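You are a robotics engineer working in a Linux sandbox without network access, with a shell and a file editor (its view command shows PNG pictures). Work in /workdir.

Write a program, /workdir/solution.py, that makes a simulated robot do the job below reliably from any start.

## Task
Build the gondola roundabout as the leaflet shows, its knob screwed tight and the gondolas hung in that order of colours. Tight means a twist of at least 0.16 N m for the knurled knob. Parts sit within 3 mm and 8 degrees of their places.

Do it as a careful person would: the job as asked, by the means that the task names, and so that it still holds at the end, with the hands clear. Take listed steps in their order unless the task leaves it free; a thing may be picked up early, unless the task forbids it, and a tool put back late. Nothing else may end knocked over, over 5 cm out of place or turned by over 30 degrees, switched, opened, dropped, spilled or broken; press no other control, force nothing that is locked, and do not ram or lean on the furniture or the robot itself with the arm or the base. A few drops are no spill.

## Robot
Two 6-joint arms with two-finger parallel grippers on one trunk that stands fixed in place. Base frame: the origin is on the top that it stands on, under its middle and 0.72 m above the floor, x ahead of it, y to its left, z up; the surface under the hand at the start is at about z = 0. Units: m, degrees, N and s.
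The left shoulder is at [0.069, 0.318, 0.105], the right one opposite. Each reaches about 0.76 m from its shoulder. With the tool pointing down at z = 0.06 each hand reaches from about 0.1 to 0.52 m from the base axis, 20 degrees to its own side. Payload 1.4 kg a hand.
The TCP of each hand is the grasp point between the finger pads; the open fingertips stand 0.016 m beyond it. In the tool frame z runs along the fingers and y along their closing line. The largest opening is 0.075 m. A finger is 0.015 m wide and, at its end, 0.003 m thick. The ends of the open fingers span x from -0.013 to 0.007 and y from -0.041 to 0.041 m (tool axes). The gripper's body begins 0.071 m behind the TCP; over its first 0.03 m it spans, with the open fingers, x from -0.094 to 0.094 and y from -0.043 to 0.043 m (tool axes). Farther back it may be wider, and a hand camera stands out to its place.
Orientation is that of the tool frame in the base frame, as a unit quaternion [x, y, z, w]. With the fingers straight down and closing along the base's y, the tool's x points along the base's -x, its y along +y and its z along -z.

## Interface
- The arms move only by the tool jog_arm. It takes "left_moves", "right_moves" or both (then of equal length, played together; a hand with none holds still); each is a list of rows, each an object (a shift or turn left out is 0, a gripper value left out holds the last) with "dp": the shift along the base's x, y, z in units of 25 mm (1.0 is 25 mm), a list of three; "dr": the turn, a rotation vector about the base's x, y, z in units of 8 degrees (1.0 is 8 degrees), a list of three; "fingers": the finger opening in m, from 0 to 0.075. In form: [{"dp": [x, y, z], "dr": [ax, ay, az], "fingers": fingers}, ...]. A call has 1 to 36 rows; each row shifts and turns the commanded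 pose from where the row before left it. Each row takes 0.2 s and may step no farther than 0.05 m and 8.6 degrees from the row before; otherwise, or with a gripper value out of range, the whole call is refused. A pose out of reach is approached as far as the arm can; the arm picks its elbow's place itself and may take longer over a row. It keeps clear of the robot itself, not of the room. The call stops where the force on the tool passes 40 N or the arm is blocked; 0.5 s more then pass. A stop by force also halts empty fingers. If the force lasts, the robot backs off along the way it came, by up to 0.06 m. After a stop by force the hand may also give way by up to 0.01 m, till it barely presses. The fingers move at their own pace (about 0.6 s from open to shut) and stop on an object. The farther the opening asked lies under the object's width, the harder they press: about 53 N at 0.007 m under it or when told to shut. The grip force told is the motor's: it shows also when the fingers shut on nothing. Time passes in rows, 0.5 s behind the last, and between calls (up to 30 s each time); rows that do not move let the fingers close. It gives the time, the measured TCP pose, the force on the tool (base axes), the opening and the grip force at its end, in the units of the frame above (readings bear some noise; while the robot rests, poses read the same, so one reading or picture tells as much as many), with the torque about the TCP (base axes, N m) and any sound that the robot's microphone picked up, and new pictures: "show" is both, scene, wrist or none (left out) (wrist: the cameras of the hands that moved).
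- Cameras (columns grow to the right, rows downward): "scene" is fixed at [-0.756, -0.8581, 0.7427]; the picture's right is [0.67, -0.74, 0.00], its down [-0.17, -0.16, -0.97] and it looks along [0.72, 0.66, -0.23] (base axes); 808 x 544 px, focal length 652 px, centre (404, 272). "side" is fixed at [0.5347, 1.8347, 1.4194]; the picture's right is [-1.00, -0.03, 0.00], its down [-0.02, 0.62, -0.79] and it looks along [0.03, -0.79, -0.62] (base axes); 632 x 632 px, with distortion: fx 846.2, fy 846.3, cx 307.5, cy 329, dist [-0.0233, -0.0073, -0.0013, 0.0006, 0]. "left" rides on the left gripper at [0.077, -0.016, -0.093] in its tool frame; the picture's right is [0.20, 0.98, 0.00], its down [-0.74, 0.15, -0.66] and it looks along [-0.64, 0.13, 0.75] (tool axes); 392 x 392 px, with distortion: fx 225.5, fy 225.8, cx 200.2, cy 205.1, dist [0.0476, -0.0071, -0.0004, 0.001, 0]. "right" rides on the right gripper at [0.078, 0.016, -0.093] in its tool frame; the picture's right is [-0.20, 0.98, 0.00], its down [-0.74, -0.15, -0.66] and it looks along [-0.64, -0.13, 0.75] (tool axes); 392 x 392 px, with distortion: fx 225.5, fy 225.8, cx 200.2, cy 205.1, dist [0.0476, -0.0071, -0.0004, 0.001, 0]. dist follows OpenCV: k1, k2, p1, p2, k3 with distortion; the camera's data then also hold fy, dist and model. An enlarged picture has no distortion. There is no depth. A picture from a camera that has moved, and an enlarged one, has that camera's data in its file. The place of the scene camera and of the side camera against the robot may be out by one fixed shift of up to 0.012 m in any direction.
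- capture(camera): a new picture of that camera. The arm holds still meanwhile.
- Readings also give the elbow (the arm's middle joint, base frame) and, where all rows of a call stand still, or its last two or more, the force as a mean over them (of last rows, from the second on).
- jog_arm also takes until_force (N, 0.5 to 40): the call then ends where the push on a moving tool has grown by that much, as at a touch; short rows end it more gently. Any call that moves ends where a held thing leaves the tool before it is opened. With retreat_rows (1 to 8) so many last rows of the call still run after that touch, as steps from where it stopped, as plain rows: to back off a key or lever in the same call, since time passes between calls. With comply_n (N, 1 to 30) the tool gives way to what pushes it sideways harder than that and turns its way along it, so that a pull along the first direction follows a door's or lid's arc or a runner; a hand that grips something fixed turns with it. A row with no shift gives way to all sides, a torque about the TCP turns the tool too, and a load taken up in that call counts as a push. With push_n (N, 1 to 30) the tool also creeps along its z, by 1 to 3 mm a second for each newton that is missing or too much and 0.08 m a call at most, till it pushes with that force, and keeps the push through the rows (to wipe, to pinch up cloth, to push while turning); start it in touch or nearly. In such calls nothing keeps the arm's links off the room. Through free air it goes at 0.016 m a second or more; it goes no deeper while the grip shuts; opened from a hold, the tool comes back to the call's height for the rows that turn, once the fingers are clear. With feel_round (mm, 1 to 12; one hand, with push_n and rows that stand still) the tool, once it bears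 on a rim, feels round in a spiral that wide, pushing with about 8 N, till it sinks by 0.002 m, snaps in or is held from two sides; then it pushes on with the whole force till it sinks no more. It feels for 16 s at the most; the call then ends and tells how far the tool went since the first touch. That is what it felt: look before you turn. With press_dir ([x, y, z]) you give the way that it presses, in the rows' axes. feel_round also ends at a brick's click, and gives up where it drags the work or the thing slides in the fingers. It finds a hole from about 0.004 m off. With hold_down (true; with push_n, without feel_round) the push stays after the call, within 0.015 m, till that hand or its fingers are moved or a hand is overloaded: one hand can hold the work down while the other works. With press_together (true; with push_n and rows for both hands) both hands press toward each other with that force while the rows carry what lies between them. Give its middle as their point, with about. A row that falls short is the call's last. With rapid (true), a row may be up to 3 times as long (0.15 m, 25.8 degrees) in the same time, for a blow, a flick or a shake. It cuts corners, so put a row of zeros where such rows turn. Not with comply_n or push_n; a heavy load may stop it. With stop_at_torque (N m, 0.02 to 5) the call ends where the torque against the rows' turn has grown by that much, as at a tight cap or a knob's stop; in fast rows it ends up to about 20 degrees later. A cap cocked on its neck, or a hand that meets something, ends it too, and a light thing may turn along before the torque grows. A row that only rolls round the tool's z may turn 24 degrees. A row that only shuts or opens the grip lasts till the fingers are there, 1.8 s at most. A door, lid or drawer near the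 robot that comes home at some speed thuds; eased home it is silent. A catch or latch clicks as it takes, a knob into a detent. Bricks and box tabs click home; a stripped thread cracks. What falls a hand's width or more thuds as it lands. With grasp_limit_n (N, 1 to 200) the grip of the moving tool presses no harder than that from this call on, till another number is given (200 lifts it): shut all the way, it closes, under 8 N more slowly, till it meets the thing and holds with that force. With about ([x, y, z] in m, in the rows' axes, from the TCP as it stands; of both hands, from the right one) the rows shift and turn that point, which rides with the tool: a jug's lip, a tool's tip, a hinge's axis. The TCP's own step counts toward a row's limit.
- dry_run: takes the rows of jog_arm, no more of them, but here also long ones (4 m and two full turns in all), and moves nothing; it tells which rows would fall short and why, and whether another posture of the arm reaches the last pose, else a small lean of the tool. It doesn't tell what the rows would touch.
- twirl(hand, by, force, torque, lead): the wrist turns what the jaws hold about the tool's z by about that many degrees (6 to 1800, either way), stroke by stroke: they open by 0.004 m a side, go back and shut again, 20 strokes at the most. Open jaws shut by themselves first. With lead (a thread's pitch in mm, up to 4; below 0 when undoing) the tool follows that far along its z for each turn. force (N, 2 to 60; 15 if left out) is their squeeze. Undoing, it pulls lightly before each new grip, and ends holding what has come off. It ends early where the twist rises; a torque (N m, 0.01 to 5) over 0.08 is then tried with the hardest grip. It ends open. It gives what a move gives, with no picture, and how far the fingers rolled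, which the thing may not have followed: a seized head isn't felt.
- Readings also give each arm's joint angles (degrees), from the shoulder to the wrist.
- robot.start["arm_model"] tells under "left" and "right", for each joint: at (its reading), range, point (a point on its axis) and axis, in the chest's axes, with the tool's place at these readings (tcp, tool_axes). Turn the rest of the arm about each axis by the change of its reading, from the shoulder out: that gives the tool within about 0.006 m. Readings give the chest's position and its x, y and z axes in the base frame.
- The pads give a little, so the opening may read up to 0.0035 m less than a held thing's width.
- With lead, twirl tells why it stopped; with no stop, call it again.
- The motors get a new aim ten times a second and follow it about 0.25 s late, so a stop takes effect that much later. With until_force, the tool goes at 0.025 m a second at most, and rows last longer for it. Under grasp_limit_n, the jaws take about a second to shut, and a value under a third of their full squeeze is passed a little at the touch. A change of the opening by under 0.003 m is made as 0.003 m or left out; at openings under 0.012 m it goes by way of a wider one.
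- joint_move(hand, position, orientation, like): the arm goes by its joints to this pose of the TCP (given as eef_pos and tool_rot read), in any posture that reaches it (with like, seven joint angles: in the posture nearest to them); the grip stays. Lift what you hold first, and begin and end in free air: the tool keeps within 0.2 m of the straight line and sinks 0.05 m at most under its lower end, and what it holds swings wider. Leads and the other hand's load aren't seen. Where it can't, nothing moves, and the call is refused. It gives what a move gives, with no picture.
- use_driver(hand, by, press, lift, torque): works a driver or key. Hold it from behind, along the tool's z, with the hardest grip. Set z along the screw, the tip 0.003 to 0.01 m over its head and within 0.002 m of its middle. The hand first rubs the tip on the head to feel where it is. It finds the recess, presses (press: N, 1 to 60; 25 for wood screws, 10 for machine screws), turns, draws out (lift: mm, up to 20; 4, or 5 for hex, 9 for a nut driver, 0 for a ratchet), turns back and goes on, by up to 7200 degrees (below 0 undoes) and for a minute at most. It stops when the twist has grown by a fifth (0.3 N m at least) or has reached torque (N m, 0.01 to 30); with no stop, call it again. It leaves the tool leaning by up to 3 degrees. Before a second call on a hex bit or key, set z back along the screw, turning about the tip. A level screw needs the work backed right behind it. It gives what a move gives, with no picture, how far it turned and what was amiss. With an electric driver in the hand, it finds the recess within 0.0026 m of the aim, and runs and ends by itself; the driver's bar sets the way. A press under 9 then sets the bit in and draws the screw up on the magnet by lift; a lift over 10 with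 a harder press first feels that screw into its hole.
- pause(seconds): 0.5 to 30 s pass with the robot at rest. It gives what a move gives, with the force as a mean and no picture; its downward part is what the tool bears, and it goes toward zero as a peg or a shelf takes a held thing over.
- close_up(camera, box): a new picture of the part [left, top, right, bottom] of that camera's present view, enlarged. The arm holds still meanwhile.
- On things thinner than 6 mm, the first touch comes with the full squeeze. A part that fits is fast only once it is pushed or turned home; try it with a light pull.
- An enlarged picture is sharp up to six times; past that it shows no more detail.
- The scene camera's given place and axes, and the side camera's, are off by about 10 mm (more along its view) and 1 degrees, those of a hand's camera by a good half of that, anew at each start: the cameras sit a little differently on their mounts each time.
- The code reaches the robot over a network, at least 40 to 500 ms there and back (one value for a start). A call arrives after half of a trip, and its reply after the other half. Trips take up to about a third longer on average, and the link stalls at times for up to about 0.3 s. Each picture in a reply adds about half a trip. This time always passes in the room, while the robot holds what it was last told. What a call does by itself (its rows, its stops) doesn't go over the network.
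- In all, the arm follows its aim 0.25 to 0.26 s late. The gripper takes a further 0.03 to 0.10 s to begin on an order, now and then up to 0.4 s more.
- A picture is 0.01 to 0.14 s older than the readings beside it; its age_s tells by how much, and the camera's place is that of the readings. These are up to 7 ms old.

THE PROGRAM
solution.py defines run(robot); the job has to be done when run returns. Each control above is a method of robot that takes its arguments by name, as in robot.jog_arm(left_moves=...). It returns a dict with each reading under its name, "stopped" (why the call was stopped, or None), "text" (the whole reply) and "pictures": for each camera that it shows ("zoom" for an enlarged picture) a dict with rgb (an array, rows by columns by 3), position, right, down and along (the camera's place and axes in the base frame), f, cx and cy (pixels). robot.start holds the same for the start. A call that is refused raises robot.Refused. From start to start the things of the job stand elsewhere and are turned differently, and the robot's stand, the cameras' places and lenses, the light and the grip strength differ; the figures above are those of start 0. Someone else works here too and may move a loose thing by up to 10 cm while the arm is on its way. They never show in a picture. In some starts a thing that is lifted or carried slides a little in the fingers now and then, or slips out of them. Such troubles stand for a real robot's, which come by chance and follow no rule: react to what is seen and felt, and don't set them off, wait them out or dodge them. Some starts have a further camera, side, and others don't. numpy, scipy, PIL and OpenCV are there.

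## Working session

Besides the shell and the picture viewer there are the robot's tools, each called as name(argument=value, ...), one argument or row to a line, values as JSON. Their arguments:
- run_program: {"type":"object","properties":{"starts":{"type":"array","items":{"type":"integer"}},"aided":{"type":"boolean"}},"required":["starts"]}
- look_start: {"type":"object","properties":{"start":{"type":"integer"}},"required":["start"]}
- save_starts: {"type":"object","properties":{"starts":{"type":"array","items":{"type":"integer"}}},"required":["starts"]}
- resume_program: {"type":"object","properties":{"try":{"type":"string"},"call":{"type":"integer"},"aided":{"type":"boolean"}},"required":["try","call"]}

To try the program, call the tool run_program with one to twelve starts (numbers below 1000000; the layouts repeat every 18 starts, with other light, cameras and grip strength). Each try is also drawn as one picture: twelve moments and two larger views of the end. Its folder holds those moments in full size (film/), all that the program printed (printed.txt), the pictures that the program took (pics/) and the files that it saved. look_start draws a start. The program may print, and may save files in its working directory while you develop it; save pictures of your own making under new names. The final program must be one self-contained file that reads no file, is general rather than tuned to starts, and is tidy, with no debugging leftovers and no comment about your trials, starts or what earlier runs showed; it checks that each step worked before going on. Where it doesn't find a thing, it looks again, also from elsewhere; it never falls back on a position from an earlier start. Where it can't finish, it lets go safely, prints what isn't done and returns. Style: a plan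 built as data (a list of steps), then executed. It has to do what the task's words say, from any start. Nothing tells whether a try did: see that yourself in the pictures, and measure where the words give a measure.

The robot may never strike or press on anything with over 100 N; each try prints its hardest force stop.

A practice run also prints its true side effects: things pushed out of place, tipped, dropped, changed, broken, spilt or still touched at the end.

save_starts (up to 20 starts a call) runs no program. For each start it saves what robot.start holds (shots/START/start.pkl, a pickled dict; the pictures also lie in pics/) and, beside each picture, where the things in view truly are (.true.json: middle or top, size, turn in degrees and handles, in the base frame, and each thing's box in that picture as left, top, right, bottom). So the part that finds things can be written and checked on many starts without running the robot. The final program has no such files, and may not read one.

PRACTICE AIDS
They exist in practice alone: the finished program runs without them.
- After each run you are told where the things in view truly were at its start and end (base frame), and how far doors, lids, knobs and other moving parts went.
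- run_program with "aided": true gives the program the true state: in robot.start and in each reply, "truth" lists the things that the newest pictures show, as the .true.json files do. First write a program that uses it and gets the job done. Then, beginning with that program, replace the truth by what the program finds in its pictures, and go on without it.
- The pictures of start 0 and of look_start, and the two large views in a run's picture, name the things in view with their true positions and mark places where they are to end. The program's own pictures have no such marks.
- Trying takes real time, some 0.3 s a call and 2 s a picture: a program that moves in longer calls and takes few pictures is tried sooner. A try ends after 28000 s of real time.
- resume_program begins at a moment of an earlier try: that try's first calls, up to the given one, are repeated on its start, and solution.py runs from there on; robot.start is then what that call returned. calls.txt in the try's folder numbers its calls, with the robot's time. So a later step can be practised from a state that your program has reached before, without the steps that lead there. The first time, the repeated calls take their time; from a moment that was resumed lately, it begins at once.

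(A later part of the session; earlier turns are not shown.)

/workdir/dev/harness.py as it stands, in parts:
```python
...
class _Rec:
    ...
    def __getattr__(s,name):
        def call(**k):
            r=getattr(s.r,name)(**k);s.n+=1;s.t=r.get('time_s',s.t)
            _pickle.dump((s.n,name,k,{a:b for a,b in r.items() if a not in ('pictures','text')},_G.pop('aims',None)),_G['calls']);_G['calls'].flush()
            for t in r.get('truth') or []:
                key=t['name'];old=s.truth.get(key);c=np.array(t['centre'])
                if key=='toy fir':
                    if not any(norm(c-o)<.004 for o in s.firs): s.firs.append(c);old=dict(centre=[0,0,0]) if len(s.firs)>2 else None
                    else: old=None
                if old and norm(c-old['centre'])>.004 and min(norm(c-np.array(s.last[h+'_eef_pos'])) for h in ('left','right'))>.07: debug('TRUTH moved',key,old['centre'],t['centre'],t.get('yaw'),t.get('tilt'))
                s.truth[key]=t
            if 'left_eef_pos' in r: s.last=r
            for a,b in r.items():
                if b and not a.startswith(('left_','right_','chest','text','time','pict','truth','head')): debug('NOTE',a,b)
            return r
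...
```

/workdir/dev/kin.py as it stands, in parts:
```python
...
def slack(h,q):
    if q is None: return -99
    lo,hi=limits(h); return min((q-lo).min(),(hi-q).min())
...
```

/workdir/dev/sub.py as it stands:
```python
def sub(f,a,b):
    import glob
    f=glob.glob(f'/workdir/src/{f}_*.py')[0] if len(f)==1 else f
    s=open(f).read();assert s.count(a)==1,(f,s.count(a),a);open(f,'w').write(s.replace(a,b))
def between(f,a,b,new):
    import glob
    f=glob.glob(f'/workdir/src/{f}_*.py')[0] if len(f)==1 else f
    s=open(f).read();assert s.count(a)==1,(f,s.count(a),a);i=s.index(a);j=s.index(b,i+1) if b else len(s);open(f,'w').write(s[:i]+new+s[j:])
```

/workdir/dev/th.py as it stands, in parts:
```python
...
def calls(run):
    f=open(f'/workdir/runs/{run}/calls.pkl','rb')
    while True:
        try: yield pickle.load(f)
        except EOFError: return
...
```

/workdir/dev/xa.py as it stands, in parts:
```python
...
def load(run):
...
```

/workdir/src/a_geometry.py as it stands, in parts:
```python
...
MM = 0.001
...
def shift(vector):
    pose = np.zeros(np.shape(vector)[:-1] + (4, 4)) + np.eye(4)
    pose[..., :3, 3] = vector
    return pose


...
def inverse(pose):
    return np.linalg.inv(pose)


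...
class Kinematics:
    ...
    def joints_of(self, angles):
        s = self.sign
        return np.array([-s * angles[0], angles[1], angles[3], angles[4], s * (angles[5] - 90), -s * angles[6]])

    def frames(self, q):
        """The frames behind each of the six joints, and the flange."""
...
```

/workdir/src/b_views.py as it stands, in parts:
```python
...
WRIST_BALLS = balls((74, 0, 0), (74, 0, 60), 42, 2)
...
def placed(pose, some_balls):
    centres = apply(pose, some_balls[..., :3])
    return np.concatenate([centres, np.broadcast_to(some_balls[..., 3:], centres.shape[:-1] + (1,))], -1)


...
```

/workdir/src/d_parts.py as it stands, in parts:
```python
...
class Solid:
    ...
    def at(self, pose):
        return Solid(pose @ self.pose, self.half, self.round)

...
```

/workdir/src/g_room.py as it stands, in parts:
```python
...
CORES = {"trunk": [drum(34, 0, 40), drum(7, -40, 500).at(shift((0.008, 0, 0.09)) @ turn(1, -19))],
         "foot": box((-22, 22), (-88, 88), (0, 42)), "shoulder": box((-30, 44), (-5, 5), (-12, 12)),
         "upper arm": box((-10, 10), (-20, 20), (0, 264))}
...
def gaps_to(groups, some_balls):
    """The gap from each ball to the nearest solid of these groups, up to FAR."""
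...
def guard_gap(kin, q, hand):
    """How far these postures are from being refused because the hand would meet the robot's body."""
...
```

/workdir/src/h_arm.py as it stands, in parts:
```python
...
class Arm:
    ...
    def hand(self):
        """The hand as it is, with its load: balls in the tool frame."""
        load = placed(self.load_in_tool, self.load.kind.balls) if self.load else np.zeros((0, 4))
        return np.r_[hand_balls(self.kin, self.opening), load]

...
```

resume_program(
  try="036_start28",
  call=665,
  aided=true,
)

```text
start 28: the program ran to its end; ended at 2932 s after 1000 calls; force stops 0; side effects: none; picture: runs/037_start28/film.png
truly, at the start (base frame, m): roundabout base middle [0.36, 0.195, 0.098], turned -90.0 degrees; toy fir middle [0.451, 0.542, 0.044], turned -41.0 degrees; toy fir middle [0.432, 0.396, 0.044], turned -5.0 degrees; red slalom flag middle [0.465, 0.414, 0.041], turned -90.0 degrees; blue slalom flag middle [0.465, 0.346, 0.041], turned -90.0 degrees; station house middle [0.306, 0.579, 0.024], turned -151.0 degrees; station roof middle [0.28, 0.44, 0.02], turned -90.0 degrees; long mast sleeve middle [0.28, 0.355, 0.027], turned -90.0 degrees; short mast sleeve middle [0.142, -0.206, 0.012], turned 117.0 degrees; bearing ring middle [0.303, -0.211, 0.014], turned -148.0 degrees; lift wheel middle [0.4, -0.383, 0.021], turned -177.0 degrees; red gondola middle [0.154, 0.57, 0.017], turned 91.0 degrees; yellow gondola middle [0.359, -0.22, 0.046], turned -64.0 degrees; blue gondola middle [0.367, 0.359, 0.046], turned -15.0 degrees; green gondola middle [0.487, -0.197, 0.046], turned 59.0 degrees; orange gondola middle [0.58, 0.543, 0.017], turned 98.0 degrees
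truly, at the end (base frame, m): roundabout base middle [0.36, 0.194, 0.098], turned -90.0 degrees; toy fir middle [0.438, 0.272, 0.054], turned -57.0 degrees; toy fir middle [0.438, 0.117, 0.054], turned -51.0 degrees; red slalom flag middle [0.283, 0.273, 0.051], turned -90.0 degrees; blue slalom flag middle [0.282, 0.117, 0.051], turned -91.0 degrees; station house middle [0.36, 0.194, 0.046], turned 128.0 degrees; station roof middle [0.36, 0.195, 0.072], turned -132.0 degrees; long mast sleeve middle [0.361, 0.195, 0.101], turned -123.0 degrees; short mast sleeve middle [0.361, 0.195, 0.131], turned -170.0 degrees; bearing ring middle [0.361, 0.194, 0.147], turned -110.0 degrees; lift wheel middle [0.36, 0.194, 0.164], turned -90.0 degrees; red gondola middle [0.29, -0.006, 0.046], turned 126.0 degrees; yellow gondola middle [0.294, 0.156, 0.134], turned -1.0 degrees; blue gondola middle [0.362, 0.121, 0.134], turned -98.0 degrees; green gondola middle [0.487, -0.197, 0.046], turned 59.0 degrees; orange gondola middle [0.58, 0.543, 0.017], turned 98.0 degrees
Hang(name='red gondola', fork=2): the red gondola could not be lined up
Hang(name='red gondola', fork=2): the red gondola could not be lined up
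Hang(name='red gondola', fork=2): the red gondola could not be lined up
Hang(name='red gondola', fork=2): the red gondola could not be lined up
Hang(name='red gondola', fork=2): the red gondola could not be lined up
Hang(name='red gondola', fork=2): the red gondola could not be lined up
Hang(name='red gondola', fork=2): the red gondola could not be lined up
Hang(name='red gondola', fork=2): the red gondola could not be lined up
```

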